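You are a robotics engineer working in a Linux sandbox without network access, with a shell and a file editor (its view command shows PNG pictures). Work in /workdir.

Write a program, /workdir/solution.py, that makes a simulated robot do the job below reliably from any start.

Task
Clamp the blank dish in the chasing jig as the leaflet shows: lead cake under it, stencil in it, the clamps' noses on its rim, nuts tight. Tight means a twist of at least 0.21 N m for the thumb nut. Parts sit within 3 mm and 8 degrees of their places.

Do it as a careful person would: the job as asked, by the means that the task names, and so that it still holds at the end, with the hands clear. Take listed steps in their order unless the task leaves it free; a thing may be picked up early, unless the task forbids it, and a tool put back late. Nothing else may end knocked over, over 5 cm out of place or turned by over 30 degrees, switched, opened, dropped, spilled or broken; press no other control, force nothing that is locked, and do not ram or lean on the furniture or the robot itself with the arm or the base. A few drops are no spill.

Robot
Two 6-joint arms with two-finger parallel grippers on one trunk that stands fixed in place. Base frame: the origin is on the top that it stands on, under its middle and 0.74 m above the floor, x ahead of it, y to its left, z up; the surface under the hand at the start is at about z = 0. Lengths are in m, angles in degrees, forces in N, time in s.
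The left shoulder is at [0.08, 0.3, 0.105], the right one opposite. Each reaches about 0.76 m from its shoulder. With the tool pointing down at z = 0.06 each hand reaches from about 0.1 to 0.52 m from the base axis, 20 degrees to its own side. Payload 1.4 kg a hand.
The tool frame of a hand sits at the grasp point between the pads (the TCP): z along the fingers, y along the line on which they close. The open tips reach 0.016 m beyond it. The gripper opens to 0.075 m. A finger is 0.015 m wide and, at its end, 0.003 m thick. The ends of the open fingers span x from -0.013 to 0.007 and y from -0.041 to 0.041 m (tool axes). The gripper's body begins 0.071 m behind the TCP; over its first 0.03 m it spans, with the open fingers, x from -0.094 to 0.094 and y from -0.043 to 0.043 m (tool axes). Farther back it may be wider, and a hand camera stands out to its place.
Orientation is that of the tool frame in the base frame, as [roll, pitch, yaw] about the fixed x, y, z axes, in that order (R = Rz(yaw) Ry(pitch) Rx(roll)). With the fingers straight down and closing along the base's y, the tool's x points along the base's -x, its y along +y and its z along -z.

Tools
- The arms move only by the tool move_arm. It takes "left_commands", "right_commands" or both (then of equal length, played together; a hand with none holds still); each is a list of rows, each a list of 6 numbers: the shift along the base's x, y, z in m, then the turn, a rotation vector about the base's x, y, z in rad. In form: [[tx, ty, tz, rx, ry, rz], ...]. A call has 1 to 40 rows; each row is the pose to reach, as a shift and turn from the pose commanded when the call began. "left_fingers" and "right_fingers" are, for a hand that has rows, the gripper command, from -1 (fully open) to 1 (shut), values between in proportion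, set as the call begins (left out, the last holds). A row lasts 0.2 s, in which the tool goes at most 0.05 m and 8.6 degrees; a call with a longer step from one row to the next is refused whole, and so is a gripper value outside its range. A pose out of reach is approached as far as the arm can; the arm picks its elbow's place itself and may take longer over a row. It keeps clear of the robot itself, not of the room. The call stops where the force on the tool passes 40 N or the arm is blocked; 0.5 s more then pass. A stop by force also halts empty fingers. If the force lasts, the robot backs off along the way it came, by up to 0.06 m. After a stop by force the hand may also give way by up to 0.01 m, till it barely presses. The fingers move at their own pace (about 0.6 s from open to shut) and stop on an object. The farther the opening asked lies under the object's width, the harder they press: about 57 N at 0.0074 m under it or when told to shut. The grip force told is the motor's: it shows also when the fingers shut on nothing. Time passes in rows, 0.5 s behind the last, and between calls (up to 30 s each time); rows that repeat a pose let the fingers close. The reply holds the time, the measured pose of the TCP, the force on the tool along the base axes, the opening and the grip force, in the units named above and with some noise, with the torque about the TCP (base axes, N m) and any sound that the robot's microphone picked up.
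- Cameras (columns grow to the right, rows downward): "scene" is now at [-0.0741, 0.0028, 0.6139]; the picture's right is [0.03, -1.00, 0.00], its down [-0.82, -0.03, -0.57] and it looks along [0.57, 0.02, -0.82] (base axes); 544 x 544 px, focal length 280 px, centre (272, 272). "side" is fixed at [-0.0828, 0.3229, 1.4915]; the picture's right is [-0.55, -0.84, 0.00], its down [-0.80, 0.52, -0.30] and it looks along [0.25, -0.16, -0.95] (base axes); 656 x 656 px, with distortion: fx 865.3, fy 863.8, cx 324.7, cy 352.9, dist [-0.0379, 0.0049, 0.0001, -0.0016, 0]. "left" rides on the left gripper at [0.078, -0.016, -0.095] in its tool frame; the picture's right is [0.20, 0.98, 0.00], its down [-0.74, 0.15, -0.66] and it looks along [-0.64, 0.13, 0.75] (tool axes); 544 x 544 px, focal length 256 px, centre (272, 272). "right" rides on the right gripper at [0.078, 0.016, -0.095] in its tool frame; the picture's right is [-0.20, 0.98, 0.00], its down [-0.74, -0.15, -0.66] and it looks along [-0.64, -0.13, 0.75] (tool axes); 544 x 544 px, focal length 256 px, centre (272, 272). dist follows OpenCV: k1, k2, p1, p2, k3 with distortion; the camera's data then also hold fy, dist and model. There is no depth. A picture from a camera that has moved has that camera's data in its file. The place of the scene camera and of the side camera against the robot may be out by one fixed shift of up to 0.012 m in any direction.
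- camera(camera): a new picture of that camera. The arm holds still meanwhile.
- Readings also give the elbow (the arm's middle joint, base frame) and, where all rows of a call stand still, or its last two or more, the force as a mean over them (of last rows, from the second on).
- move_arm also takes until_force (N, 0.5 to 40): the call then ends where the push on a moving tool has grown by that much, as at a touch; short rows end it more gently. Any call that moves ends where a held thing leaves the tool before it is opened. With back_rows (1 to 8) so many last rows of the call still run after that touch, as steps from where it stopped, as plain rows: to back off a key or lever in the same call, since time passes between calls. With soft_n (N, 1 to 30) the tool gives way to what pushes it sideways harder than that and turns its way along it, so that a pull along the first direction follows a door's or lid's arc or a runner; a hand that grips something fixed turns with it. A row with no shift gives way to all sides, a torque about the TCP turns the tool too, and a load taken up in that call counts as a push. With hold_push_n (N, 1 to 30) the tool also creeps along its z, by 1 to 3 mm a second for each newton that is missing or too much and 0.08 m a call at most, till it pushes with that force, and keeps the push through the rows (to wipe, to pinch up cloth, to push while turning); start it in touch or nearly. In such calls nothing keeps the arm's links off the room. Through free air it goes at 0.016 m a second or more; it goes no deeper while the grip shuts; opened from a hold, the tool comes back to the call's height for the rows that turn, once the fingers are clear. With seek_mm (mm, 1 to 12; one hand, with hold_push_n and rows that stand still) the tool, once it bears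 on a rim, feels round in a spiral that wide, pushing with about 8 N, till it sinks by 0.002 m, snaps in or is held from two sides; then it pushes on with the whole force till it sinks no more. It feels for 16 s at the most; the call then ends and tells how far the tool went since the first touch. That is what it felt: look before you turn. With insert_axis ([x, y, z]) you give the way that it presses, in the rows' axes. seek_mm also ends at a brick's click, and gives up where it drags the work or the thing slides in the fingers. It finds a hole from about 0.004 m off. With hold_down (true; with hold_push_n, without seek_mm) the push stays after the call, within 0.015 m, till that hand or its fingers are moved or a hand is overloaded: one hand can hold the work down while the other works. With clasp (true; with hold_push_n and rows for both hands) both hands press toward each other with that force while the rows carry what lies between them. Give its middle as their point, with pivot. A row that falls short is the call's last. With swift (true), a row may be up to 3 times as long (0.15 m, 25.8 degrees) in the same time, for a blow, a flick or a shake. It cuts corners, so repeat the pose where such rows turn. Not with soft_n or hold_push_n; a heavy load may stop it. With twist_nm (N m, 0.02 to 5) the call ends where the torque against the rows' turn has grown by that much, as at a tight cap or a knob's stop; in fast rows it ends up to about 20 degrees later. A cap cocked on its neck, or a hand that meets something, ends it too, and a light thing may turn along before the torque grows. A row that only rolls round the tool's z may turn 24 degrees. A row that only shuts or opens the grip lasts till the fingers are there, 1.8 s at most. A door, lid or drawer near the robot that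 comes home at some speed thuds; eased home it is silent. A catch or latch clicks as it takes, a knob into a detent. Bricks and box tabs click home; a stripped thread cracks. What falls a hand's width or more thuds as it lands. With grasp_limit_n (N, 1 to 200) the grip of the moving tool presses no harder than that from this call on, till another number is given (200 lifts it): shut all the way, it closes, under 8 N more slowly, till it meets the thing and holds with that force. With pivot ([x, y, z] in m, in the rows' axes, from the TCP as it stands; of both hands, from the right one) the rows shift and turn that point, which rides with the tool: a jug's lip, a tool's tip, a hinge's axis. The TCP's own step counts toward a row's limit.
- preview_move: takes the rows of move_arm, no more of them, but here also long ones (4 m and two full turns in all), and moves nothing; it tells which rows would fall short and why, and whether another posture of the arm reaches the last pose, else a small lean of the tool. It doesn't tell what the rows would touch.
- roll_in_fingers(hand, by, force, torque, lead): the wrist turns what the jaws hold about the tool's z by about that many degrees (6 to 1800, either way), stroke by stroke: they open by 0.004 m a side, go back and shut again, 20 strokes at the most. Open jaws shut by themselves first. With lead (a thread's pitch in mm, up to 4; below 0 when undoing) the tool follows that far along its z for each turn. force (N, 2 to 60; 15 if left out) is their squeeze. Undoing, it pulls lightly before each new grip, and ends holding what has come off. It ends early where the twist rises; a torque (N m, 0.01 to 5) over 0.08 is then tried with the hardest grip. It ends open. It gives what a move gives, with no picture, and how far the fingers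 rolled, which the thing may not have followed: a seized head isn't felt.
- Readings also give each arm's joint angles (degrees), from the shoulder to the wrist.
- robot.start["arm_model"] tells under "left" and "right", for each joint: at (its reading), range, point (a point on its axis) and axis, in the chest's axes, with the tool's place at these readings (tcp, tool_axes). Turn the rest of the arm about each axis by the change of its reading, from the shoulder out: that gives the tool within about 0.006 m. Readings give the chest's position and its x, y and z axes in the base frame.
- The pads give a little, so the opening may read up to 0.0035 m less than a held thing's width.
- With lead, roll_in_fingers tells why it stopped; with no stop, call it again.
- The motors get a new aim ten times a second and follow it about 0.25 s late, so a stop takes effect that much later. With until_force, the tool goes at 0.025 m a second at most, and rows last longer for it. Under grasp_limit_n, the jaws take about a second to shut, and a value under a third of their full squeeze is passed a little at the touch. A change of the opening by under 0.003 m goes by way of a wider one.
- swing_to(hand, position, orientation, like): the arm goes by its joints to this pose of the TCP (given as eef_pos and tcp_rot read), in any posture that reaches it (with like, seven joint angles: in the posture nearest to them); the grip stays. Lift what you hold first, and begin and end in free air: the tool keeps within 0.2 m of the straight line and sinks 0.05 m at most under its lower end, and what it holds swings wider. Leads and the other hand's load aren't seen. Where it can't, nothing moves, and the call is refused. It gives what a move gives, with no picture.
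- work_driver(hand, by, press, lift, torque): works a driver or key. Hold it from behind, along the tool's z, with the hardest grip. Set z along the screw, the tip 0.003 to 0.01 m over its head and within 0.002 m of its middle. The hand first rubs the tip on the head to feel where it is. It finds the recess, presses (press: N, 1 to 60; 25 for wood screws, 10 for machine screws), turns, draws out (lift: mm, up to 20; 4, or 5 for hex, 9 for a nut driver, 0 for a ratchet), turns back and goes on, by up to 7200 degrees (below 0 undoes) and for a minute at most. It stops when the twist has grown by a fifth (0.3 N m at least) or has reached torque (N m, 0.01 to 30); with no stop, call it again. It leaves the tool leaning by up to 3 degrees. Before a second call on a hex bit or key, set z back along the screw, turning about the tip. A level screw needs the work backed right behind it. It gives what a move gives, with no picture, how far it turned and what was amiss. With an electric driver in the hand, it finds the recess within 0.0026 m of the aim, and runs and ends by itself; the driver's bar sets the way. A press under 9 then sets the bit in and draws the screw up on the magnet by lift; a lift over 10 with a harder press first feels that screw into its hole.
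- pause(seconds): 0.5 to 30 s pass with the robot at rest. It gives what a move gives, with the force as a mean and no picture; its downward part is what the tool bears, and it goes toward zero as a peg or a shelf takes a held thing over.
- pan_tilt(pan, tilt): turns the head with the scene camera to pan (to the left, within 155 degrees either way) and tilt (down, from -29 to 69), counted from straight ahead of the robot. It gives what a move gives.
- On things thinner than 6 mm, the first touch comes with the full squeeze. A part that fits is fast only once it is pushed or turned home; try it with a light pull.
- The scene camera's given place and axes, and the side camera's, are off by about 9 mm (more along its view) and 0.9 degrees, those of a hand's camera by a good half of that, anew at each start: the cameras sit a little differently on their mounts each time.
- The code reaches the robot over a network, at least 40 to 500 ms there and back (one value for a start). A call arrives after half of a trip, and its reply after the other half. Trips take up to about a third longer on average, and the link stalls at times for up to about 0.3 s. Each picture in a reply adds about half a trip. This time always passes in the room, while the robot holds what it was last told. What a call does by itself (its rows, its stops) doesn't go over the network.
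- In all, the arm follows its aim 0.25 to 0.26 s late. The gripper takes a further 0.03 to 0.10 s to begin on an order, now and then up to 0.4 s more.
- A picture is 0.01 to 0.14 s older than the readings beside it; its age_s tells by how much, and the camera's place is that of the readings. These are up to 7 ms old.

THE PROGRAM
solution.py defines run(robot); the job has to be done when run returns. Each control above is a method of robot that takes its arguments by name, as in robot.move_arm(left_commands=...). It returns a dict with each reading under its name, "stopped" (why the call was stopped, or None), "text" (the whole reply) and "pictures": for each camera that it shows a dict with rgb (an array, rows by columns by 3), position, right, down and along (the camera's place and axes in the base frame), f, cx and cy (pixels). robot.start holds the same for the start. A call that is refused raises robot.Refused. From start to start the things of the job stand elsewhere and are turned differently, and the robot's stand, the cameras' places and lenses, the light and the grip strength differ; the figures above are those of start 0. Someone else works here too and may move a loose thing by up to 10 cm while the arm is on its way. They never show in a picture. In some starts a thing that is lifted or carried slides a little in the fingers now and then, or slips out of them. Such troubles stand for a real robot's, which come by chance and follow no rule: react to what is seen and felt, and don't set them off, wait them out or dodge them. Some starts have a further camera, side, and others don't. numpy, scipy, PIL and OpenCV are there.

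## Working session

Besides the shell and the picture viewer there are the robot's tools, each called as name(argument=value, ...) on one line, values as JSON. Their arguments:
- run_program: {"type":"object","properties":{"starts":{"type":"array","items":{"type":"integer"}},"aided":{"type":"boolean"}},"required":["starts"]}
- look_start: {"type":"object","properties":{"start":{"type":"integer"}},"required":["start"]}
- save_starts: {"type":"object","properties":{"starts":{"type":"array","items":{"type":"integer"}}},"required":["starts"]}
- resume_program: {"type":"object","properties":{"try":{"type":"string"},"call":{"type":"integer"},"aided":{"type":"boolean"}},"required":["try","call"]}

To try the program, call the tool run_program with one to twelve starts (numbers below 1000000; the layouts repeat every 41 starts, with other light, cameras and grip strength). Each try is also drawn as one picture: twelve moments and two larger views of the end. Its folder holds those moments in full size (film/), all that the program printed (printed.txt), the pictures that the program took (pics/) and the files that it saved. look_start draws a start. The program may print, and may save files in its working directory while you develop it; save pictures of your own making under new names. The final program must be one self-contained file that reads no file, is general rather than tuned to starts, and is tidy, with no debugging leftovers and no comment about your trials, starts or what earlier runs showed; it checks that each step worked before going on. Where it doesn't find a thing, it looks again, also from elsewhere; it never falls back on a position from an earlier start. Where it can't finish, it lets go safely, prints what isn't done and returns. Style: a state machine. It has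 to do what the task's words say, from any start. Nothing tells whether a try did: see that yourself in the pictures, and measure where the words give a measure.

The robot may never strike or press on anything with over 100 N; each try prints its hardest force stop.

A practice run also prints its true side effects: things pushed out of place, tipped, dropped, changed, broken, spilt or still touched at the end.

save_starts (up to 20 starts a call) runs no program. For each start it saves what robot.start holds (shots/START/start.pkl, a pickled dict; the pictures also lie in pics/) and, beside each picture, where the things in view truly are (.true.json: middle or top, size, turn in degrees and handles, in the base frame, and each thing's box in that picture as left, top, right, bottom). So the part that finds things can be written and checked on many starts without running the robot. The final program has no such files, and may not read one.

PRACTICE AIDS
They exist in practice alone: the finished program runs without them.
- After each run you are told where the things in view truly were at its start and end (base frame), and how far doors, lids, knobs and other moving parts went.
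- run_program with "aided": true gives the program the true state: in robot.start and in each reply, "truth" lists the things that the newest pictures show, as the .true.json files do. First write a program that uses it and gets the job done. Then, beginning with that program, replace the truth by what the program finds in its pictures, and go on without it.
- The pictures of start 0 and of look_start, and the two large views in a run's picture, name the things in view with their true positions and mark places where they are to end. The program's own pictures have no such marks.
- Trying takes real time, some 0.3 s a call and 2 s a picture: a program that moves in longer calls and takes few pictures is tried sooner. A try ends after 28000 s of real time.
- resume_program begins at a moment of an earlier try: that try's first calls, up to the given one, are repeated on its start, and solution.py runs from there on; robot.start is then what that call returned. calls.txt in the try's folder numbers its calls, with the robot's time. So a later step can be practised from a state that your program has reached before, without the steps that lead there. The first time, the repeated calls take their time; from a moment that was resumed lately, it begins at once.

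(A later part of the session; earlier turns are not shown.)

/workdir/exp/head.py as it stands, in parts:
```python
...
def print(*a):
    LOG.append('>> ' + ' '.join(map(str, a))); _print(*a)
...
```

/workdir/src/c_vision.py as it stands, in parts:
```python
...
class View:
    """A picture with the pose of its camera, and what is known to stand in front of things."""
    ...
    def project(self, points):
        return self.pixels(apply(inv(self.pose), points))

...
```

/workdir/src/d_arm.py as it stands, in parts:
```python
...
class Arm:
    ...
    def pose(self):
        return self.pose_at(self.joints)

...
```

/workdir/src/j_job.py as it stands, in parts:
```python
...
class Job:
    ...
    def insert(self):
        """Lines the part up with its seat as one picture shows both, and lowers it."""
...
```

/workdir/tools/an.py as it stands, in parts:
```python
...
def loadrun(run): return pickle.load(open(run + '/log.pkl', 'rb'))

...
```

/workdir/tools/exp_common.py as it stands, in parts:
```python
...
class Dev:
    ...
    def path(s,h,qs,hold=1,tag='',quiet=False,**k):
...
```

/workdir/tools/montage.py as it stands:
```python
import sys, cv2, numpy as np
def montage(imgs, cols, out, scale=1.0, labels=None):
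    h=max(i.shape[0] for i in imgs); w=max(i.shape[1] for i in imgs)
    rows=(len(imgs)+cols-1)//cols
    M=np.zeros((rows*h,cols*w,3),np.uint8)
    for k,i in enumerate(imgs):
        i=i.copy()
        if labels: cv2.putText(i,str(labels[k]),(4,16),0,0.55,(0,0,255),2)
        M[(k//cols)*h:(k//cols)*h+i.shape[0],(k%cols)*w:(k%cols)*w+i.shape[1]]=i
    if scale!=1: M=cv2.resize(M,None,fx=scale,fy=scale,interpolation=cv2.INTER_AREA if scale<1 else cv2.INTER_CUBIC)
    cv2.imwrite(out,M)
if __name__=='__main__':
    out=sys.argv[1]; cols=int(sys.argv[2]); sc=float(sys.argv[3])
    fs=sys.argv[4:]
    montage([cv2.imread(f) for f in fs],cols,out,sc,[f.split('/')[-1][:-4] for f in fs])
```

run_program(starts=[2,3,12,19,24,27], aided=true)

```text
start 2: the program ran to its end; ended at 1365 s after 383 calls; force stops 0; side effects: none; picture: runs/027_start2/film.png
truly, at the start (base frame, m): lead cake middle [0.385, -0.011, 0.007], turned -161.0 degrees; blank dish middle [0.204, -0.071, 0.016], turned -102.0 degrees; scale stencil middle [0.372, 0.148, 0.018], turned -83.0 degrees; strap clamp middle [0.192, -0.39, 0.006], turned -143.0 degrees; strap clamp middle [0.214, -0.494, 0.006], turned 158.0 degrees; strap clamp middle [0.336, -0.597, 0.006], turned -48.0 degrees; thumb nut middle [0.064, -0.484, 0.008], turned 169.0 degrees; thumb nut middle [0.437, -0.695, 0.008], turned 86.0 degrees; thumb nut middle [0.102, -0.625, 0.008], turned -2.0 degrees
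truly, at the end (base frame, m): lead cake middle [0.334, -0.27, 0.023], turned 154.0 degrees; blank dish middle [0.335, -0.27, 0.041], turned -162.0 degrees; scale stencil middle [0.336, -0.27, 0.052], turned -128.0 degrees; strap clamp middle [0.423, -0.27, 0.062], turned 0.0 degrees; strap clamp middle [0.297, -0.421, 0.01], turned 176.0 degrees; strap clamp middle [0.29, -0.192, 0.062], turned 120.0 degrees; thumb nut middle [0.064, -0.484, 0.008], turned 169.0 degrees; thumb nut middle [0.437, -0.695, 0.008], turned 86.0 degrees; thumb nut middle [0.102, -0.625, 0.008], turned -2.0 degrees
carry: the right arm stopped: stopped in row 11 (right hand): the held thing left the tool; the commanded pose is now the measured one
The clamp has slipped out.
grasp: the clamp is not where it was
No clamp was found that can be picked up.
Not done: a clamp is not in its place; a nut is not in its place; a nut is not in its place; a nut is not in its place.

start 3: the program ran to its end; ended at 1885 s after 741 calls; force stops 0; side effects: none; picture: runs/027_start3/film.png
truly, at the start (base frame, m): lead cake middle [0.363, 0.231, 0.007], turned -157.0 degrees; blank dish middle [0.177, 0.169, 0.016], turned 179.0 degrees; scale stencil middle [0.223, 0.335, 0.018], turned 2.0 degrees; strap clamp middle [0.408, -0.199, 0.006], turned 155.0 degrees; strap clamp middle [0.12, -0.209, 0.006], turned -163.0 degrees; strap clamp middle [0.263, -0.124, 0.006], turned 116.0 degrees; thumb nut middle [0.517, -0.443, 0.008], turned 67.0 degrees; thumb nut middle [0.475, -0.357, 0.008], turned -158.0 degrees; thumb nut middle [0.378, -0.334, 0.008], turned -63.0 degrees; jig leaflet middle [0.616, 0.118, 0.133], turned -74.0 degrees
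truly, at the end (base frame, m): lead cake middle [0.334, 0.03, 0.023], turned 159.0 degrees; blank dish middle [0.334, 0.03, 0.04], turned 133.0 degrees; scale stencil middle [0.335, 0.029, 0.052], turned 0.0 degrees; strap clamp middle [0.29, 0.108, 0.062], turned 120.0 degrees; strap clamp middle [0.29, -0.047, 0.062], turned -121.0 degrees; strap clamp middle [0.423, 0.029, 0.062], turned 0.0 degrees; thumb nut middle [0.423, 0.03, 0.076], turned 94.0 degrees; thumb nut middle [0.291, 0.106, 0.076], turned -132.0 degrees; thumb nut middle [0.291, -0.046, 0.076], turned -41.0 degrees
grasp: the stencil is not held as it was
The stencil has slipped out.
The dish is clamped in the jig.

start 12: the program ran to its end; ended at 1573 s after 648 calls; force stops 0; side effects: none; picture: runs/027_start12/film.png
truly, at the start (base frame, m): lead cake middle [0.084, 0.494, 0.007], turned 171.0 degrees; blank dish middle [0.339, 0.575, 0.016], turned -2.0 degrees; scale stencil middle [0.183, 0.73, 0.018], turned -88.0 degrees; strap clamp middle [0.218, 0.162, 0.006], turned 102.0 degrees; strap clamp middle [0.448, 0.129, 0.006], turned -92.0 degrees; strap clamp middle [0.295, 0.025, 0.006], turned -47.0 degrees; thumb nut middle [0.314, -0.067, 0.008], turned -8.0 degrees; thumb nut middle [0.341, 0.151, 0.008], turned 11.0 degrees; thumb nut middle [0.15, 0.114, 0.008], turned 159.0 degrees; jig leaflet middle [0.573, 0.45, 0.133], turned -83.0 degrees
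truly, at the end (base frame, m): lead cake middle [0.335, 0.329, 0.023], turned 65.0 degrees; blank dish middle [0.336, 0.33, 0.04], turned -3.0 degrees; scale stencil middle [0.336, 0.329, 0.052], turned -75.0 degrees; strap clamp middle [0.29, 0.407, 0.062], turned 120.0 degrees; strap clamp middle [0.291, 0.254, 0.062], turned -120.0 degrees; strap clamp middle [0.423, 0.33, 0.062], turned 0.0 degrees; thumb nut middle [0.423, 0.33, 0.076], turned 33.0 degrees; thumb nut middle [0.291, 0.406, 0.076], turned 66.0 degrees; thumb nut middle [0.291, 0.254, 0.076], turned 171.0 degrees
grasp: the left arm stopped: stopped in row 10 (left hand): the held thing left the tool; the commanded pose is now the measured one
The stencil has slipped out.
The dish is clamped in the jig.

start 19: the program ran to its end; ended at 1149 s after 424 calls; force stops 0; side effects: none; picture: runs/027_start19/film.png
truly, at the start (base frame, m): lead cake middle [0.242, 0.209, 0.007], turned 124.0 degrees; blank dish middle [0.189, 0.071, 0.016], turned -176.0 degrees; scale stencil middle [0.457, 0.075, 0.018], turned 59.0 degrees; strap clamp middle [0.319, -0.383, 0.006], turned 71.0 degrees; strap clamp middle [0.541, -0.573, 0.006], turned 97.0 degrees; strap clamp middle [0.375, -0.424, 0.006], turned -88.0 degrees; thumb nut middle [0.167, -0.069, 0.008], turned 149.0 degrees; thumb nut middle [0.133, -0.368, 0.008], turned -68.0 degrees; thumb nut middle [0.454, -0.384, 0.008], turned -172.0 degrees; jig leaflet middle [0.625, -0.251, 0.133], turned -92.0 degrees
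truly, at the end (base frame, m): lead cake middle [0.335, -0.169, 0.023], turned 94.0 degrees; blank dish middle [0.336, -0.17, 0.04], turned 173.0 degrees; scale stencil middle [0.335, -0.17, 0.052], turned 44.0 degrees; strap clamp middle [0.424, -0.17, 0.062], turned 0.0 degrees; strap clamp middle [0.29, -0.247, 0.062], turned -120.0 degrees; strap clamp middle [0.291, -0.094, 0.062], turned 120.0 degrees; thumb nut middle [0.291, -0.094, 0.083], turned 179.0 degrees; thumb nut middle [0.133, -0.368, 0.008], turned -68.0 degrees; thumb nut middle [0.423, -0.17, 0.083], turned -156.0 degrees
No nut was found that can be picked up.
Not done: a nut is not in its place; a nut is not tight; a nut is not tight.

start 24: the program ran to its end; ended at 1885 s after 739 calls; force stops 0; side effects: none; picture: runs/027_start24/film.png
truly, at the start (base frame, m): lead cake middle [0.262, 0.462, 0.007], turned -4.0 degrees; blank dish middle [0.398, 0.227, 0.016], turned -160.0 degrees; scale stencil middle [0.471, 0.413, 0.018], turned 93.0 degrees; strap clamp middle [0.169, 0.013, 0.006], turned -90.0 degrees; strap clamp middle [0.212, -0.073, 0.006], turned 29.0 degrees; strap clamp middle [0.329, -0.206, 0.006], turned -69.0 degrees; thumb nut middle [0.225, -0.416, 0.008], turned 53.0 degrees; thumb nut middle [0.371, -0.314, 0.008], turned 113.0 degrees; thumb nut middle [0.396, -0.245, 0.008], turned 78.0 degrees; jig leaflet middle [0.635, -0.1, 0.133], turned -82.0 degrees
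truly, at the end (base frame, m): lead cake middle [0.335, 0.03, 0.023], turned -80.0 degrees; blank dish middle [0.334, 0.028, 0.04], turned -176.0 degrees; scale stencil middle [0.336, 0.028, 0.052], turned 33.0 degrees; strap clamp middle [0.29, -0.047, 0.062], turned -120.0 degrees; strap clamp middle [0.424, 0.03, 0.062], turned 0.0 degrees; strap clamp middle [0.291, 0.106, 0.062], turned 119.0 degrees; thumb nut middle [0.291, -0.046, 0.076], turned 163.0 degrees; thumb nut middle [0.291, 0.106, 0.076], turned 155.0 degrees; thumb nut middle [0.423, 0.03, 0.076], turned 68.0 degrees
The dish is clamped in the jig.

start 27: the program ran to its end; ended at 1706 s after 743 calls; force stops 0; side effects: none; picture: runs/027_start27/film.png
truly, at the start (base frame, m): lead cake middle [0.15, 0.204, 0.007], turned -102.0 degrees; blank dish middle [0.107, 0.472, 0.016], turned -73.0 degrees; scale stencil middle [0.286, 0.558, 0.018], turned -174.0 degrees; strap clamp middle [0.456, 0.122, 0.006], turned 81.0 degrees; strap clamp middle [0.174, 0.108, 0.006], turned 100.0 degrees; strap clamp middle [0.134, -0.185, 0.006], turned 7.0 degrees; thumb nut middle [0.428, -0.043, 0.008], turned -64.0 degrees; thumb nut middle [0.398, 0.031, 0.008], turned 155.0 degrees; thumb nut middle [0.217, -0.04, 0.008], turned 127.0 degrees; jig leaflet middle [0.663, 0.209, 0.133], turned -92.0 degrees
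truly, at the end (base frame, m): lead cake middle [0.335, 0.23, 0.023], turned -100.0 degrees; blank dish middle [0.334, 0.229, 0.04], turned -149.0 degrees; scale stencil middle [0.335, 0.23, 0.052], turned 140.0 degrees; strap clamp middle [0.29, 0.153, 0.062], turned -120.0 degrees; strap clamp middle [0.29, 0.307, 0.062], turned 120.0 degrees; strap clamp middle [0.423, 0.23, 0.062], turned -1.0 degrees; thumb nut middle [0.291, 0.306, 0.076], turned -18.0 degrees; thumb nut middle [0.291, 0.154, 0.076], turned 176.0 degrees; thumb nut middle [0.423, 0.23, 0.076], turned 147.0 degrees
inspect: the dish does not sit in its place
The dish is clamped in the jig.
```

```bash
cd /workdir && grep -n -E "nu\(|not located|plan nut|sift|>>" runs/027_start19/notes.txt | cut -c1-260 | head -70
```

```text
20:36 t131 ca(245,207 q1.00) cl(317,-381 q0.85) cl(373,-423 q0.82) cl(540,-577 q0.82) di(188,70 q0.98) nu(454,-385 q0.96) nu(167,-67 q0.92) st(458,76 q1.00)
53:74 t225 not located
192:237 t577 plan nut right [ 450.5 -383.8   18.7] [ 180.   10. -180.] 1.2 0.0263 False
214:260 t625 plan nut right [167.3 -69.4  17.8] [ 180.    0. -120.] 1.1 0.0263 False
301:352 t848 sift 352 (5, [])
305:354 t860 sift 354 (2, [])
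309:356 t870 sift 356 (4, [])
321:370 t916 sift 370 (0, [])
325:372 t925 sift 372 (3, [])
329:374 t932 sift 374 (0, [])
333:376 t938 sift 376 (0, [])
337:378 t943 sift 378 (0, [])
341:380 t949 sift 380 (0, [])
345:382 t957 sift 382 (2, [])
349:384 t964 sift 384 (3, [])
353:386 t974 sift 386 (4, [(0.67, 0.68, 'tipped', '[ 379.3 -211.3   56.9] [ 0.4  0.  44.2]')])
354:386 t974 nu(379,-211 q1.00)
357:386 t974 plan nut right [ 389.7 -227.7   85.3] [-180.    15.  -135.8] 10.6 0.0 [ 368.2 -199.8   56.9] [ 0.   0.  44.2]
358:388 t987 not located
361:392 t1005 sift 392 (2, [(0.5, 0.65, 'level', '[ 281.  -141.1   35.9] [-0.  0. -0.]')])
365:394 t1011 sift 394 (5, [(0.54, 0.64, 'level', '[ 323.9 -110.7   36.1] [-0.1 -0.   0. ]'), (0.51, 0.66, 'leaning', '[322.2 -83.9  53.9] [  0. -37.  90.]')])
369:396 t1022 sift 396 (3, [(0.63, 0.78, 'leaning', '[ 385.9 -164.7   55.1] [  9.1 -34.5 134.3]'), (0.63, 0.75, 'leaning', '[ 387.  -176.4   49.4] [  9.9 -33.2 134.4]'), (0.62, 0.76, 'leaning', '[ 386.2 -163.5   55.4] [ -16.5  -32.1 -179.2]'), (0.57, 0.57, 'le
370:396 t1022 cl(443,-280 q0.63) nu(387,-176 q1.00)
373:396 t1022 plan nut right [ 387.  -178.4   78.7] [-180.    0.  -90.] 28.9 0.0 [ 343.7 -201.4   49.4] [19.4 29.1  8. ]
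374:400 t1047 not located
377:401 t1047 sift 401 (0, [])
381:405 t1068 sift 405 (0, [])
385:407 t1072 sift 407 (0, [])
389:410 t1086 sift 410 (5, [])
393:412 t1098 sift 412 (8, [(0.67, 0.6, 'tipped', '[ 335.1 -226.5   56.8] [ 0.3 -0.  13.1]')])
394:412 t1098 cl(443,-280 q0.63) nu(335,-227 q1.00)
397:412 t1098 plan nut right [ 337.4 -245.5   84.2] [ 180.     0.  -166.9] 3.7 0.0 [ 331.4 -211.    56.8] [ 0.   0.  13.1]
404:423 t1138 sift 423 (2, [])
408:>> No nut was found that can be picked up.
410:>> Not done: a nut is not in its place; a nut is not tight; a nut is not tight.
```

```bash
cd /workdir && awk '/held thing left/{f=1} f' runs/027_start2/notes.txt | grep -v -E " (choose|search)$" | cut -c1-330 | head -90; grep -B14 "held thing left" runs/027_start2/notes.txt | cut -c1-220
```

```text
>> carry: the right arm stopped: stopped in row 11 (right hand): the held thing left the tool; the commanded pose is now the measured one
179 t416 recover
>> The clamp has slipped out.
181 t421 retrieve
184 t424 retrieved False False [ 216.6 -492.6   -0.9] [  0.    0.  -21.2] [(0.2, 0.22, 'level'), (0.19, 0.2, 'level'), (0.18, 0.21, 'level')]
184 t424 approach
184 t424 plan clamp right [ 334.4 -597.4   17.3] [180.    0.  131.2] 2.2 0.0195 False
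186 t432 locate [ 335.5 -594.4   -1.7] [  0.    0.  129.5] off [-0.2  2.3 -1.7] yaw -2 tilt 0 False [(0.69, 0.61, 'level'), (0.69, 0.6, 'level'), (0.49, 0.49, 'level')]
186 t432 grasp
188 t437 locate [ 337.  -594.8   -0.9] [  0.    0.  132.1] off [ 1.3  1.8 -0.9] yaw 0 tilt 0
195 t449 shut [-0.5  0.1 -0.5  0.7 -0.2 -0.4] 0.0194
197 t453 hold 197 [ 0.4 -0.5  0.1] [-0.2 -0.6 -0. ] 0.7 72 off [0.2 2.8 0.7] yaw -0 tilt 1
197 t453 carry
198 t460 insert
199 t460 jig 199 [1.  1.  0.9] [ 0.  -0.6  0.3] 0.64 178
199 t460 hold 199 [0.4 0.4 1.8] [-0.3  1.6 -0.6] 0.75 74 off [-1.6  2.6  0.4] yaw 1 tilt 0
199 t460 miss [  1.5   1.5 -19. ]
202 t463 jig 202 [0.6 1.  0.5] [ 0.1 -0.5  0.2] 0.79 123
202 t463 hold 202 [0.  0.  0.1] [ 0.  -0.1 -0. ] 0.77 74 off [-1.3  2.5  0.8] yaw 0 tilt 2
202 t463 miss [-0.  -0.6 -1.6]
203 t466 dipped [ 0.1 -0.2 22.5] [-2.3 -0.6  0.4]
204 t468 lower [ 0.3  0.2 14.1] [-0.3 -0.1  0.1]
205 t470 down [ 0.3  0.3 -0.1] [-0.2 -0.2  0.2]
205 t470 home [ 0.3  0.3 -0.1] [-0.2 -0.2  0.2]
209 t478 inspect
210 t478 jig 210 [ 0.3 -0.4  0.6] [-0.1 -0.6 -0. ] 0.78 139
210 t478 seated [-0.8  0.1  0.1] [ 0.3  0.2 -0.3] 0.74 99 true [-44.1  75.8  62. ] tilt 0
216 t494 scene 216 [-0.8  0.3  1.1] [ 0.1  0.1 -0. ] 0.8 233 0.37
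218 t502 scene 218 [19.9 12.6 13.4] [-0.  0. -0.] 0.42 57 0.09
222 t516 scene 222 [-0.7  0.3  1. ] [ 0.   0.2 -0. ] 0.83 449 0.72
224 t521 scene 224 [20.8 17.5 11.9] [-0. -0.  0.] 0.48 63 0.1
224 t521 cl(-65,189 q0.69) cl(-66,106 q0.71) cl(-65,260 q0.75) cl(296,-419 q0.86) cl(-62,-417 q0.71) cl(-66,-201 q0.67) nu(99,-624 q0.97) nu(61,-482 q1.00) nu(436,-694 q0.85)
224 t521 cl(-65,189 q0.69) cl(-66,106 q0.71) cl(-65,260 q0.75) cl(296,-419 q0.86) cl(-62,-417 q0.71) cl(-66,-201 q0.67) nu(99,-624 q0.97) nu(61,-482 q1.00) nu(436,-694 q0.85)
224 t521 approach
224 t521 plan clamp right [ 294.4 -419.1   17.3] [-180.    0.  176.] 3.7 0.0195 False
226 t531 not located
226 t531 approach
226 t531 plan clamp left [-65.  260.9  18.2] [-180.   -10.    89.3] 12.3 0.0195 [229.2  -2.8   0. ] [0. 0. 0.]
230 t554 not located
230 t554 approach
230 t554 plan clamp right [ -62.1 -415.3   17.3] [-180.     0.    89.3] 2.6 0.0195 False
234 t577 not located
234 t577 approach
234 t577 plan clamp left [-65.6 110.6  18.5] [-180.    20.    89.5] 13.5 0.0195 [ 229.2 -107.8    0. ] [ 0.  0. 15.]
238 t605 locate [-62.1  23.4   0.2] [ 0.   0.  90.5] off [-352.1  215.   -55.8] yaw 151 tilt 0 False [(0.43, 0.41, 'level'), (0.4, 0.45, 'level'), (0.38, 0.32, 'level')]
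238 t605 approach
238 t605 plan clamp right [-63.6 -62.4  17.7] [180.   42.  -87.2] 25.4 0.0195 [124.2  -2.7   0. ] [   0.    0. -105.]
243 t656 locate [-52.8  35.7   0.3] [ 0.   0.  83.7] off [-342.9  227.3  -55.7] yaw 144 tilt 0 True [(0.66, 0.72, 'tipped'), (0.34, 0.38, 'level'), (0.34, 0.32, 'level'), (0.24, 0.27, 'level')]
243 t656 approach
243 t656 plan clamp right [ -66.  -202.7   17.3] [180.    0.  -89.3] 3.1 0.0195 False
245 t667 not located
248 t684 cl(-62,23 q1.00) cl(-53,36 q1.00) nu(63,-484 q1.00) nu(443,-697 q0.99) nu(101,-624 q0.97)
250 t694 cl(-62,23 q1.00) cl(-53,36 q1.00) nu(63,-484 q1.00) nu(443,-697 q0.99) nu(101,-624 q0.97)
252 t702 cl(-62,23 q1.00) cl(-53,36 q1.00) nu(63,-484 q1.00) nu(443,-697 q0.99) nu(101,-624 q0.97)
254 t712 cl(-62,23 q1.00) cl(-53,36 q1.00) nu(63,-484 q1.00) nu(443,-697 q0.99) nu(101,-624 q0.97)
256 t719 cl(-62,23 q1.00) cl(-53,36 q1.00) nu(63,-484 q1.00) nu(443,-697 q0.99) nu(101,-624 q0.97)
258 t727 cl(-62,23 q1.00) cl(-53,36 q1.00) nu(63,-484 q1.00) nu(443,-697 q0.99) nu(101,-624 q0.97)
259 t727 cl(-62,23 q1.00) cl(-53,36 q1.00) nu(63,-484 q1.00) nu(443,-697 q0.99) nu(101,-624 q0.97)
261 t739 cl(-62,23 q1.00) cl(-53,36 q1.00) nu(63,-484 q1.00) nu(443,-697 q0.99) nu(101,-624 q0.97)
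263 t747 cl(-62,23 q1.00) cl(-53,36 q1.00) cl(297,-418 q0.75) nu(63,-484 q1.00) nu(443,-697 q0.99) nu(101,-624 q0.97)
263 t747 approach
263 t747 plan clamp right [ 296.5 -417.5   18.2] [180.  -10.  176.3] 4.1 0.0195 False
265 t755 not located
267 t769 cl(-62,23 q1.00) cl(-53,36 q1.00) nu(63,-484 q1.00) nu(443,-697 q0.99) nu(101,-624 q0.97)
269 t776 cl(-62,23 q1.00) cl(-53,36 q1.00) nu(63,-484 q1.00) nu(443,-697 q0.99) nu(101,-624 q0.97)
271 t784 cl(-62,23 q1.00) cl(-53,36 q1.00) nu(63,-484 q1.00) nu(443,-697 q0.99) nu(101,-624 q0.97)
274 t805 cl(-62,23 q1.00) cl(-53,36 q1.00) nu(63,-484 q1.00) nu(443,-697 q0.99) nu(101,-624 q0.97)
276 t812 cl(-62,23 q1.00) cl(-53,36 q1.00) nu(63,-484 q1.00) nu(443,-697 q0.99) nu(101,-624 q0.97)
278 t821 cl(-62,23 q1.00) cl(-53,36 q1.00) nu(63,-484 q1.00) nu(443,-697 q0.99) nu(101,-624 q0.97)
281 t839 cl(-62,23 q1.00) cl(-53,36 q1.00) nu(63,-484 q1.00) nu(443,-697 q0.99) nu(101,-624 q0.97)
283 t849 cl(-62,23 q1.00) cl(-53,36 q1.00) cl(297,-420 q0.64) nu(63,-484 q1.00) nu(443,-697 q0.99) nu(101,-624 q0.97)
283 t849 approach
283 t849 plan clamp right [ 295.2 -420.1   17.3] [180.    0.  176.7] 2.9 0.0195 False
285 t856 not located
287 t868 cl(-62,23 q1.00) cl(-53,36 q1.00) nu(63,-484 q1.00) nu(443,-697 q0.99) nu(101,-624 q0.97)
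293 t890 scene 293 [-0.4  0.1  0.4] [0.  0.2 0. ] 0.82 225 0.36
295 t896 scene 295 [17.7 13.6 10.4] [-0.1  0.   0. ] 0.43 54 0.09
299 t907 scene 299 [-0.3  0.1  0.2] [0.1 0.  0.1] 0.81 448 0.72
301 t913 scene 301 [18.9 14.2 11.4] [-0.  0.  0.] 0.39 51 0.08
301 t913 cl(-62,-386 q0.72) cl(-62,-463 q0.72) cl(-65,107 q0.71) cl(-65,250 q0.75) cl(-66,-175 q0.64) cl(296,-419 q0.85) nu(61,-481 q1.00) nu(99,-623 q0.93) nu(436,-695 q0.85)
301 t913 cl(-62,-386 q0.72) cl(-62,-463 q0.72) cl(-65,107 q0.71) cl(-65,250 q0.75) cl(-66,-175 q0.64) cl(296,-419 q0.85) nu(61,-481 q1.00) nu(99,-623 q0.93) nu(436,-695 q0.85)
301 t913 approach
301 t913 plan clamp right [ 294.3 -419.    17.3] [180.    0.  175.9] 3.8 0.0195 False
303 t920 not located
303 t920 approach
303 t920 plan clamp left [-64.5 250.7  18.2] [180.  -10.   89.6] 12.0 0.0195 [229.2  -2.8   0. ] [0. 0. 0.]
307 t944 locate [-71.9 238.2  -0.2] [  0.    0.  -90.7] off [-361.9  430.7  -56.2] yaw -31 tilt 0 False [(0.44, 0.47, 'level'), (0.44, 0.47, 'level'), (0.35, 0.39, 'level')]
307 t944 grasp
>> grasp: the clamp is not where it was
309 t950 recover
164 t386 down [-0.2 -1.1 -0.2] [-0.2  0.3  0.1]
164 t386 home [-0.2 -1.1 -0.2] [-0.2  0.3  0.1]
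168 t393 inspect
169 t393 jig 169 [0.1 0.9 0.4] [-0.  -0.1  0.1] 0.74 130
169 t393 seated [ 1.5 -0.1  0.4] [0.3 0.6 0.7] 0.82 100 true [88.9 -2.2 62. ] tilt 0
169 t393 choose
169 t393 approach
169 t393 plan clamp right [ 212.2 -492.4   17.3] [180.    0.  158.4] 2.3 0.0195 False
171 t398 locate [ 215.7 -494.    -1.1] [  0.    0.  -22.5] off [ 1.3  0.2 -1.1] yaw -1 tilt 0 False [(0.71, 0.72, 'level'), (0.71, 0.71, 'level'), (0.51, 0.5, 'level')]
171 t398 grasp
173 t403 locate [ 216.6 -492.6   -0.9] [  0.    0.  -21.2] off [ 2.2  1.6 -0.9] yaw 1 tilt 0
176 t409 shut [ 0.9  1.1  0.5 -0.2  0.5 -0.1] 0.0193
178 t412 hold 178 [ 0.  -0.  -1.8] [0.4 3.3 1.3] 0.71 75 off [0.3 2.5 2.1] yaw -1 tilt 0
178 t412 carry
>> carry: the right arm stopped: stopped in row 11 (right hand): the held thing left the tool; the commanded pose is now the measured one
```

```bash
cd /workdir && cat tools/sv.py tools/an.py | head -80; sed -n 1,22p runs/027_start19/notes.txt | cut -c1-250; sed -n 48,56p runs/027_start19/notes.txt | cut -c1-250;  awk '$1>=282 && $1<=372' runs/027_start19/notes.txt | grep -v -E " (choose|search)$" | cut -c1-200 | head -50
```

```text
import sys; sys.path.insert(0,'/workdir/tools')
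from an import *
ims=[]
for a in sys.argv[1:]:
    run,idx=a.split(':'); run='/workdir/runs/'+run; D=loadrun(run)
    for i in idx.split(','):
        im=cv2.imread(picfile(run,D,int(i))); cv2.putText(im,run.split('/')[-1]+':'+i,(5,530),0,0.6,(0,255,0),2); ims.append(im)
n=3 if len(ims)>4 else 2
while len(ims)%n: ims.append(np.zeros_like(ims[0]))
cv2.imwrite('/workdir/v/m.png',np.vstack([np.hstack(ims[i:i+n]) for i in range(0,len(ims),n)]))
import sys, glob, pickle, types
def load_src(pattern='src/[a-z]_*.py'):
    m = types.ModuleType('S'); src = ''.join(open(f).read() for f in sorted(glob.glob('/workdir/' + pattern)))
    exec(compile('VERBOSE=False\nVIEWS=[]\n' + src, 'S', 'exec'), m.__dict__); return m
S = load_src(); globals().update({k: v for k, v in S.__dict__.items() if not k.startswith('__')})
np.set_printoptions(precision=2, suppress=True, linewidth=220)
def rpose(r, h): return frame(r[h + '_eef_pos'], Rotation.from_euler('xyz', r[h + '_tcp_rot'], degrees=True).as_matrix())
def jac(h, q):
    T = forward(h, q); J = np.zeros((6, 6))
    for i in range(6):
        U = forward(h, q + 1e-6 * np.eye(6)[i]); J[:3, i] = (U - T)[:3, 3] / 1e-6; J[3:, i] = turn_of(U[:3, :3] @ T[:3, :3].T) / 1e-6
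    return J
def moves(log, h):
    aim = rpose(log[0][2], h); q = inverse(h, aim); out = []
    for i, (c, a, r, p) in enumerate(log):
        if c == 'swing_to' and a['hand'] == h: aim = frame(a['position'], Rotation.from_euler('xyz', a['orientation'], degrees=True).as_matrix())
        elif c == 'move_arm' and h + '_commands' in a:
            x = np.array(a[h + '_commands'][-1]); aim = frame(aim[:3, 3] + x[:3], Rotation.from_rotvec(x[3:]).as_matrix() @ aim[:3, :3])
        else: continue
        q1 = inverse(h, rpose(r, h))
        out.append(dict(i=i, aim=inverse(h, aim), q=q1, dq=q1 - q, tau=jac(h, q1).T @ np.r_[r[h + '_contact_force'], r[h + '_torque']], r=r, a=a)); q = q1
    return out
from montage import montage
def getview(run, D, index):
    v = [v for v in D['views'] if v['index'] == index][0]
    pic = dict(D['log'][index][3][v['name']]); pic['rgb'] = cv2.imread(picfile(run, D, index))[..., ::-1].copy()
    view = View(pic, v['pose']); view.blocked[385:] = True; view.tool = v['pose'] @ inv(v['mount']); view.joints = v['joints']; view.name = v['name']
    view.screens = fingers_shape(v['width']).moved(view.tool).solids; view.truth = D['log'][index][2].get('truth'); view.width = v['width']; view.index = index
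    return view
def draw(view, items=(), z=2, roi=None):
    im = cv2.resize(np.ascontiguousarray(view.rgb[..., ::-1]), None, fx=z, fy=z, interpolation=cv2.INTER_CUBIC)
    for shape, pose, col in items:
        for u, v in view.edges(shape, pose)[1]: cv2.circle(im, (int(((u + 0.5) * z - 0.5) * 16), int(((v + 0.5) * z - 0.5) * 16)), 14, col, -1, cv2.LINE_AA, 4)
    if roi is not None:
        u, v, s = map(int, roi); im = np.pad(im, ((s * z, s * z), (s * z, s * z), (0, 0)))[max(v, 0) * z:(max(v, 0) + 2 * s) * z, max(u, 0) * z:(max(u, 0) + 2 * s) * z]
    return np.ascontiguousarray(im)

def picfile(run, D, index):
    name = D['log'][index][1]['camera']; calls = [i for i, l in enumerate(D['log']) if l[0] == 'camera' and l[1]['camera'] == name]
    files = sorted(glob.glob(f'{run}/pics/*_{name}.png'), key=lambda f: int(f.split('/')[-1].split('_')[0]))
    return files[len(files) - len(calls) + calls.index(index)]
def loadrun(run): return pickle.load(open(run + '/log.pkl', 'rb'))

NAMES={'lead cake':'cake','blank dish':'dish','scale stencil':'stencil','strap clamp':'clamp','thumb nut':'nut'}
class FakeArm(Arm):
    def __init__(s,name,r=None):
        s.name=name; s.errors=np.zeros(11); s.mount=MOUNTS[name]; s.barred=[]; s.home=np.array([0.5,25,78,76,0,0])*DEG; s.q=np.r_[70*DEG*SIDES[name],TUCKED] if r is None else inverse(name, rpose(r,name))
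    joints=property(lambda s:s.q)
def readings_at(D, index):
    return next(l[2] for l in D['log'][index::-1] if 'left_eef_pos' in l[2])
def world_at(D, index, st=None):
    st = st or [s for s in D['states'] if s['n']<=index][-1]
    arms=[FakeArm(n, readings_at(D,index)) for n in SIDES]
    for a in arms: a.errors = np.r_[st['arms'][a.name]['errors'],0,0][:11]; a.home=st['arms'][a.name]['home']
    w=World(arms); w.jig, w.leaflet = st['jig'], st['leaflet']
    return w, st
def sceneview(run, D, index, error=np.eye(4)):
    pic = dict(D['log'][index][3]['scene']); pic['rgb'] = cv2.imread(picfile(run, D, index))[..., ::-1].copy()
    v = View(pic); v.pose = error @ v.pose; v.index = index
    return v
def true_parts(D, index=None):
    out=[]
    for l in (D['log'] if index is None else D['log'][index:index+1]):
        for t in l[2].get('truth', []):
            if t['name'] in NAMES and not any(k==NAMES[t['name']] and np.linalg.norm(p[:2,3]-t['centre'][:2])<0.01 for k,p in out):
                out.append((NAMES[t['name']], flat(*t['centre'][:2], (t['yaw']+180)*DEG)))
    return out

def full_world(D, index):
    w, st = world_at(D, index)
0 t0 find_fixtures
2 t2 fixtures [ 339.8 -184.8    4.2] [-0.3 -0.2 -1.2] 0.849087655544281 [ 635.3 -271.6    6. ] [ 0.1  0.  -2.1] 0.992020845413208 633 65
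2 t2 calibrate
6 t21 view 6 [ 29.  -1. 102.  63.   4.  -2.] [ 335.3 -164.3    3.5] [ 1.4 -0.4  1. ] 0.73 501
8 t25 view 8 [ -26.   -5.  115.   80.  -44. -105.] [ 333.9 -170.1   -2.1] [-0.2  0.2  0.1] 0.73 524
10 t32 view 10 [ 70. -25. 127.  59.  45.  82.] [ 334.  -170.4   -2.1] [0.1 0.3 0.3] 0.63 590
12 t41 view 12 [-10.  -4. 107.  78. -31.  59.] [ 335.6 -170.3    0. ] [-0.1 -0.1 -0.1] 0.77 544
12 t41 right [-0.    0.32 -0.04  1.48  0.7   0.62] [  6.22   1.07  -4.63  -0.77 -15.65] [-0.6  1.2 -2.7] [-0.2 -0.1 -0.2] 0.9708991050720215
16 t59 view 16 [-59.  26.  82.  36.   1. -13.] [ 334.9 -181.4   10.9] [-2.6 -1.   3.6] 0.66 487
18 t67 view 18 [-40.  42.  55.  70.  46.  88.] [ 336.1 -168.6   -3.5] [ 0.5 -0.5  0.3] 0.69 547
20 t77 view 20 [-79.  48.  40.  74. -41. -58.] [ 334.2 -169.7    1.8] [-0.1 -0.3 -0.2] 0.64 573
22 t87 view 22 [-69.  41.  43.  80.  -5.  89.] [ 336.4 -168.2    1.2] [-0.2 -0.2  0. ] 0.7 473
22 t87 left [ 0.19  0.08 -0.03  2.34  2.08  3.57] [ 10.05   0.79  -7.23  -0.66 -15.76] [ 2.  -4.7 -8.2] [-0.1 -0.1  0. ] 0.9944570660591125
22 t87 jig [ 335.1 -169.2    0. ] [ 0.   0.  -0.1] ['[ 0.5 -0.6  0.9] [ 0.1 -0.1  0.1]', '[-0.6  0.2 -0.1] [ 0.   0.1 -0.1]', '[-0.2  0.2 -0.5] [0.1 0.1 0.3]', '[ 0.3  0.1 -0. ] [-0.1 -0.1 -0.1]', '[-0.7  0.1 -0.9] [ 0.   0.  -0.1]', '[ 0.8 -0.3  0.1
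22 t87 survey
28 t108 scene 28 [ 1.6  0.7 -1.9] [-0.3  0.  -0.1] 0.86 465 0.74
30 t113 scene 30 [-1.7 -3.2  2.8] [0.1 0.  0. ] 0.88 168 0.27
34 t125 scene 34 [-0.5 -0.   0.6] [-0.1  0.1  0. ] 0.82 628 1.0
36 t131 scene 36 [-2.  -2.9  1.1] [ 0.1 -0.   0. ] 0.88 167 0.27
36 t131 ca(245,207 q1.00) cl(317,-381 q0.85) cl(373,-423 q0.82) cl(540,-577 q0.82) di(188,70 q0.98) nu(454,-385 q0.96) nu(167,-67 q0.92) st(458,76 q1.00)
36 t131 choose
36 t131 approach
72 t219 jig 72 [ 1.  -0.7  0.7] [ 0.2 -0.1 -0.1] 0.66 429
72 t219 seated [ 0.4  1.  -0.6] [-0.5  0.9 -0. ] 0.81 78 true [-0.1  0.2 23. ] tilt 0
72 t219 choose
72 t219 approach
72 t219 plan dish right [220.3  10.3  27.6] [ 171.    0. -150.] 0.7 0.0045000000000000005 False
74 t225 not located
74 t225 choose
74 t225 approach
74 t225 plan dish right [205.5  41.6  27.6] [-171.    0.  -90.] 0.7 0.0045000000000000005 False
285 t671 jig 285 [1.8 0.7 1.1] [-0.2 -0.1  0.1] 0.83 94
285 t671 hold 285 [-0.  -0.   0.1] [-0. -0.  0.] 0.8 54 off [ 2.3  1.7 -0.1] yaw 0 tilt 1
285 t671 miss [ 0.3  1.6 -1.8]
290 t678 jig 290 [ 1.2 -0.2  0.9] [-0.2 -0.1 -0.1] 0.83 94
290 t678 hold 290 [-0.   0.   0.1] [ 0. -0.  0.] 0.74 54 off [ 1.9  1.4 -0.3] yaw 0 tilt 1
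290 t678 miss [-0.6 -0.9 -1.8]
296 t686 jig 296 [ 2.  -1.5  1.2] [-0.4 -0.2 -0.2] 0.83 95
296 t686 hold 296 [0. 0. 0.] [-0.  -0.1 -0. ] 0.73 54 off [2.6 0.3 0.1] yaw 0 tilt 1
296 t686 miss [ 0.6 -0.8 -2.2]
297 t690 dipped [0.8 0.6 3.5] [1.2 0.8 0.6]
298 t692 lower [ 1.3 -0.3 -1. ] [-0.4 -0.5  0.4]
298 t692 home [ 1.3 -0.3 -1. ] [-0.4 -0.5  0.4]
302 t700 inspect
303 t700 jig 303 [ 0.9 -1.2  0.7] [-0.1  0.  -0.2] 0.8 125
303 t700 seated [ 0.3 -0.  -0.4] [0.1 0.1 0. ] 0.83 76 true [-44.3  75.1  83. ] tilt 0
309 t717 scene 309 [ 0.4 -0.  -0.2] [-0.1  0.   0. ] 0.86 227 0.36
311 t722 scene 311 [-2.2 -2.9  1.6] [0.1 0.  0. ] 0.84 115 0.18
315 t734 scene 315 [ 0.3 -0.1 -0.3] [-0. -0. -0.] 0.81 361 0.57
317 t739 scene 317 [-2.3 -2.8  1.6] [0.1 0.  0. ] 0.83 114 0.18
317 t739 
317 t739 
319 t745 
321 t750 
323 t755 
325 t761 
327 t766 
329 t772 
331 t780 
333 t783 
335 t787 
339 t805 
341 t811 
343 t816 
345 t822 
347 t827 
349 t832 
352 t848 sift 352 (5, [])
352 t848 
354 t860 sift 354 (2, [])
354 t860 
356 t870 sift 356 (4, [])
356 t870 
361 t895 scene 361 [ 0.4 -0.2 -0.3] [-0.   0.1  0. ] 0.86 228 0.36
363 t900 scene 363 [-2.4 -2.8  1.6] [ 0.1  0.  -0. ] 0.85 113 0.18
367 t912 scene 367 [ 0.1 -0.1  0. ] [-0.  0. -0.] 0.79 361 0.58
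369 t916 scene 369 [-1.4 -3.1  0.6] [0.1 0.  0. ] 0.87 111 0.18
369 t916 
369 t916 
370 t916 sift 370 (0, [])
370 t916 
```

```bash
cd /workdir && export OMP_NUM_THREADS=1 OPENBLAS_NUM_THREADS=1 && python3 tools/sv.py 027_start2:226,265,285,303
```

```text
(no output)
```

View /workdir/v/m.png

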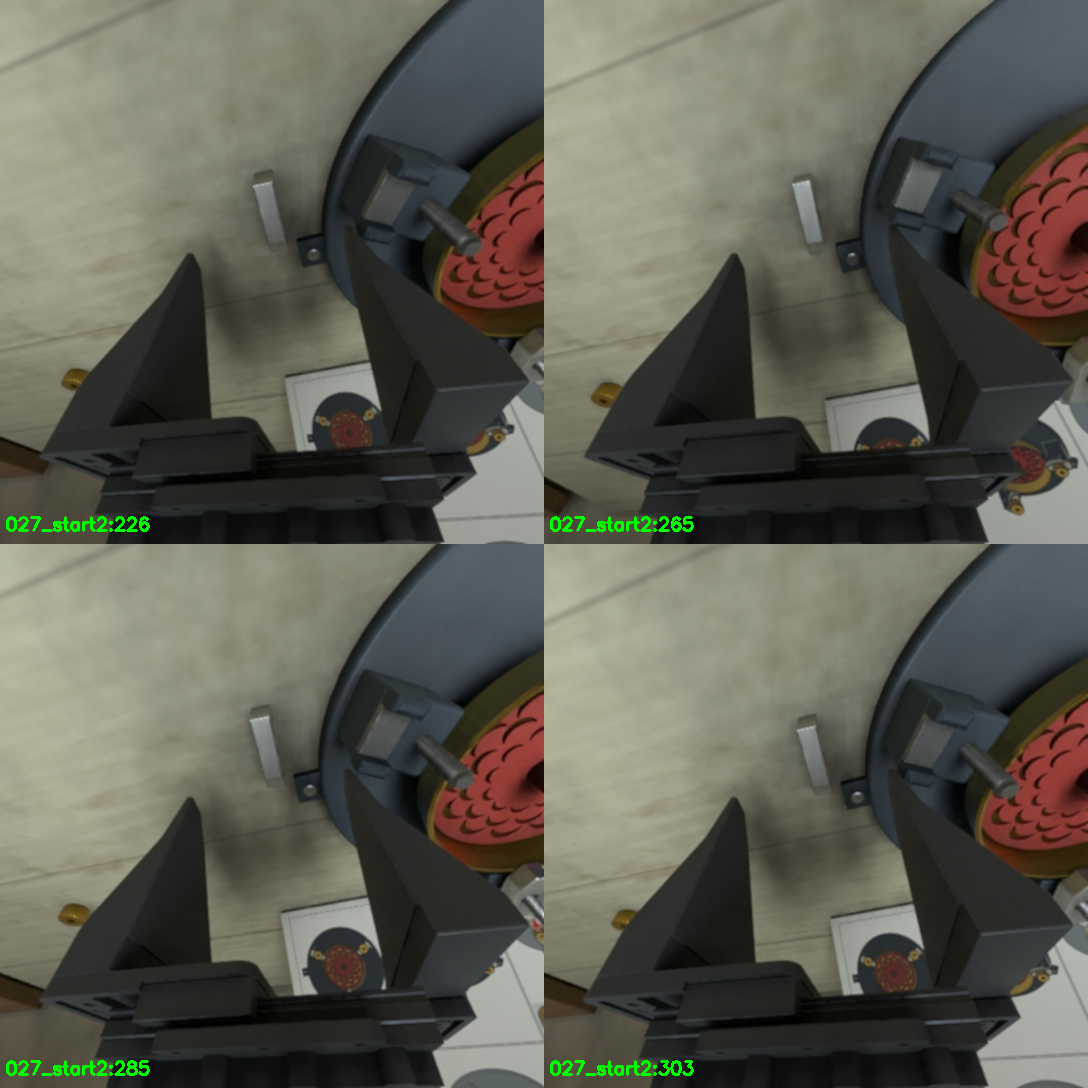

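```bash
cd /workdir && export OMP_NUM_THREADS=1 OPENBLAS_NUM_THREADS=1 && sed -n 80,200p tools/an.py; sed -n 55,60p runs/027_start19/notes.txt | cut -c1-250; cat > /tmp/q1.py <<'P'
import sys; sys.path.insert(0,'/workdir/tools')
from an import *
run='/workdir/runs/027_start19'; D=loadrun(run)
P=np.array([0.133,-0.368,0.008])
for i,l in enumerate(D['log']):
    if l[0]=='camera' and (i<40 or 305<i<372):
        pic=dict(l[3][l[1]['camera']]); pic['rgb']=np.zeros((544,544,3),np.uint8)
        v=View(pic); print(i,l[1]['camera'],np.round(v.project(P)), np.round(v.pose[:3,3],2), any(t['name']=='thumb nut' and abs(t['centre'][0]-0.133)<0.01 for t in l[2].get('truth',[])))
P
python3 /tmp/q1.py
```

```text
def show(T): return '%s %s' % (np.round(T[:3, 3] * 1e3, 1), np.round(Rotation.from_matrix(T[:3, :3]).as_euler('xyz', degrees=True), 1))
S.show = show
74 t225 approach
74 t225 plan dish right [205.5  41.6  27.6] [-171.    0.  -90.] 0.7 0.0045000000000000005 False
76 t232 locate [273.3  42.6   1.2] [ 0.  0. -0.] off [1.3 0.6 0.7] yaw -0 tilt 0 False [(0.81, 0.8, 'level')]
76 t232 grasp
78 t237 locate [274.6  42.7   0.8] [ 0.  0. -0.] off [2.6 0.7 0.3] yaw -0 tilt 0
84 t250 shut [ 0.6 -0.4  1.1 -0.2 -0.  -0.1] 0.0037
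2 scene [381. 284.] [-0.08 -0.01  0.6 ] True
6 right [-33153. -62976.] [ 0.22 -0.2   0.21] True
8 right [1332. -976.] [ 0.25 -0.43  0.13] True
10 right [-247.  226.] [ 0.1  -0.08  0.15] True
12 right [ 83. 359.] [ 0.29 -0.21  0.29] True
16 left [-55.  55.] [ 0.21 -0.05  0.15] True
18 left [230. 227.] [0.44 0.02 0.12] True
20 left [-798. -534.] [ 0.12 -0.17  0.14] True
22 left [305. 325.] [ 0.34 -0.08  0.25] True
28 scene [303. 261.] [-0.1  -0.05  0.61] True
30 scene [508. 461.] [-0.1   0.05  0.61] True
34 scene [303. 261.] [-0.1  -0.05  0.61] True
36 scene [508. 462.] [-0.1   0.05  0.61] True
39 right [-29. 533.] [0.22 0.25 0.21] True
309 scene [303. 261.] [-0.1  -0.05  0.61] True
311 scene [508. 463.] [-0.1   0.05  0.61] True
315 scene [303. 261.] [-0.1  -0.05  0.61] True
317 scene [508. 463.] [-0.1   0.05  0.61] True
319 right [238. 134.] [ 0.19 -0.38  0.21] True
321 right [108. 249.] [ 0.24 -0.37  0.24] True
323 right [-68. 369.] [ 0.44 -0.34  0.25] True
325 right [-135.   90.] [ 0.13 -0.62  0.23] True
327 right [-74. 188.] [ 0.29 -0.54  0.25] True
329 right [-446.  272.] [ 0.43 -0.52  0.24] True
331 right [ 85. 326.] [ 0.15 -0.15  0.22] True
333 right [-35. 236.] [ 0.23 -0.16  0.27] True
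335 right [-693.  160.] [ 0.38 -0.14  0.26] True
339 left [147. 345.] [0.12 0.08 0.22] True
341 left [-82. 136.] [0.28 0.07 0.21] True
343 left [-10809. -10813.] [0.38 0.12 0.2 ] True
345 left [-515.  286.] [0.07 0.19 0.21] True
347 left [-116531. -112732.] [0.23 0.21 0.24] True
349 left [ -57364. -142076.] [0.39 0.2  0.24] True
352 right [-398. -324.] [ 0.2  -0.2   0.24] True
354 right [-790. -864.] [ 0.3  -0.27  0.23] True
356 right [-301.  274.] [ 0.35 -0.1   0.24] True
361 scene [303. 261.] [-0.1  -0.05  0.61] True
363 scene [508. 463.] [-0.1   0.05  0.61] True
367 scene [303. 261.] [-0.1  -0.05  0.61] True
369 scene [508. 462.] [-0.1   0.05  0.61] True
370 right [  6608. -87010.] [-0.04 -0.5   0.27] True
```

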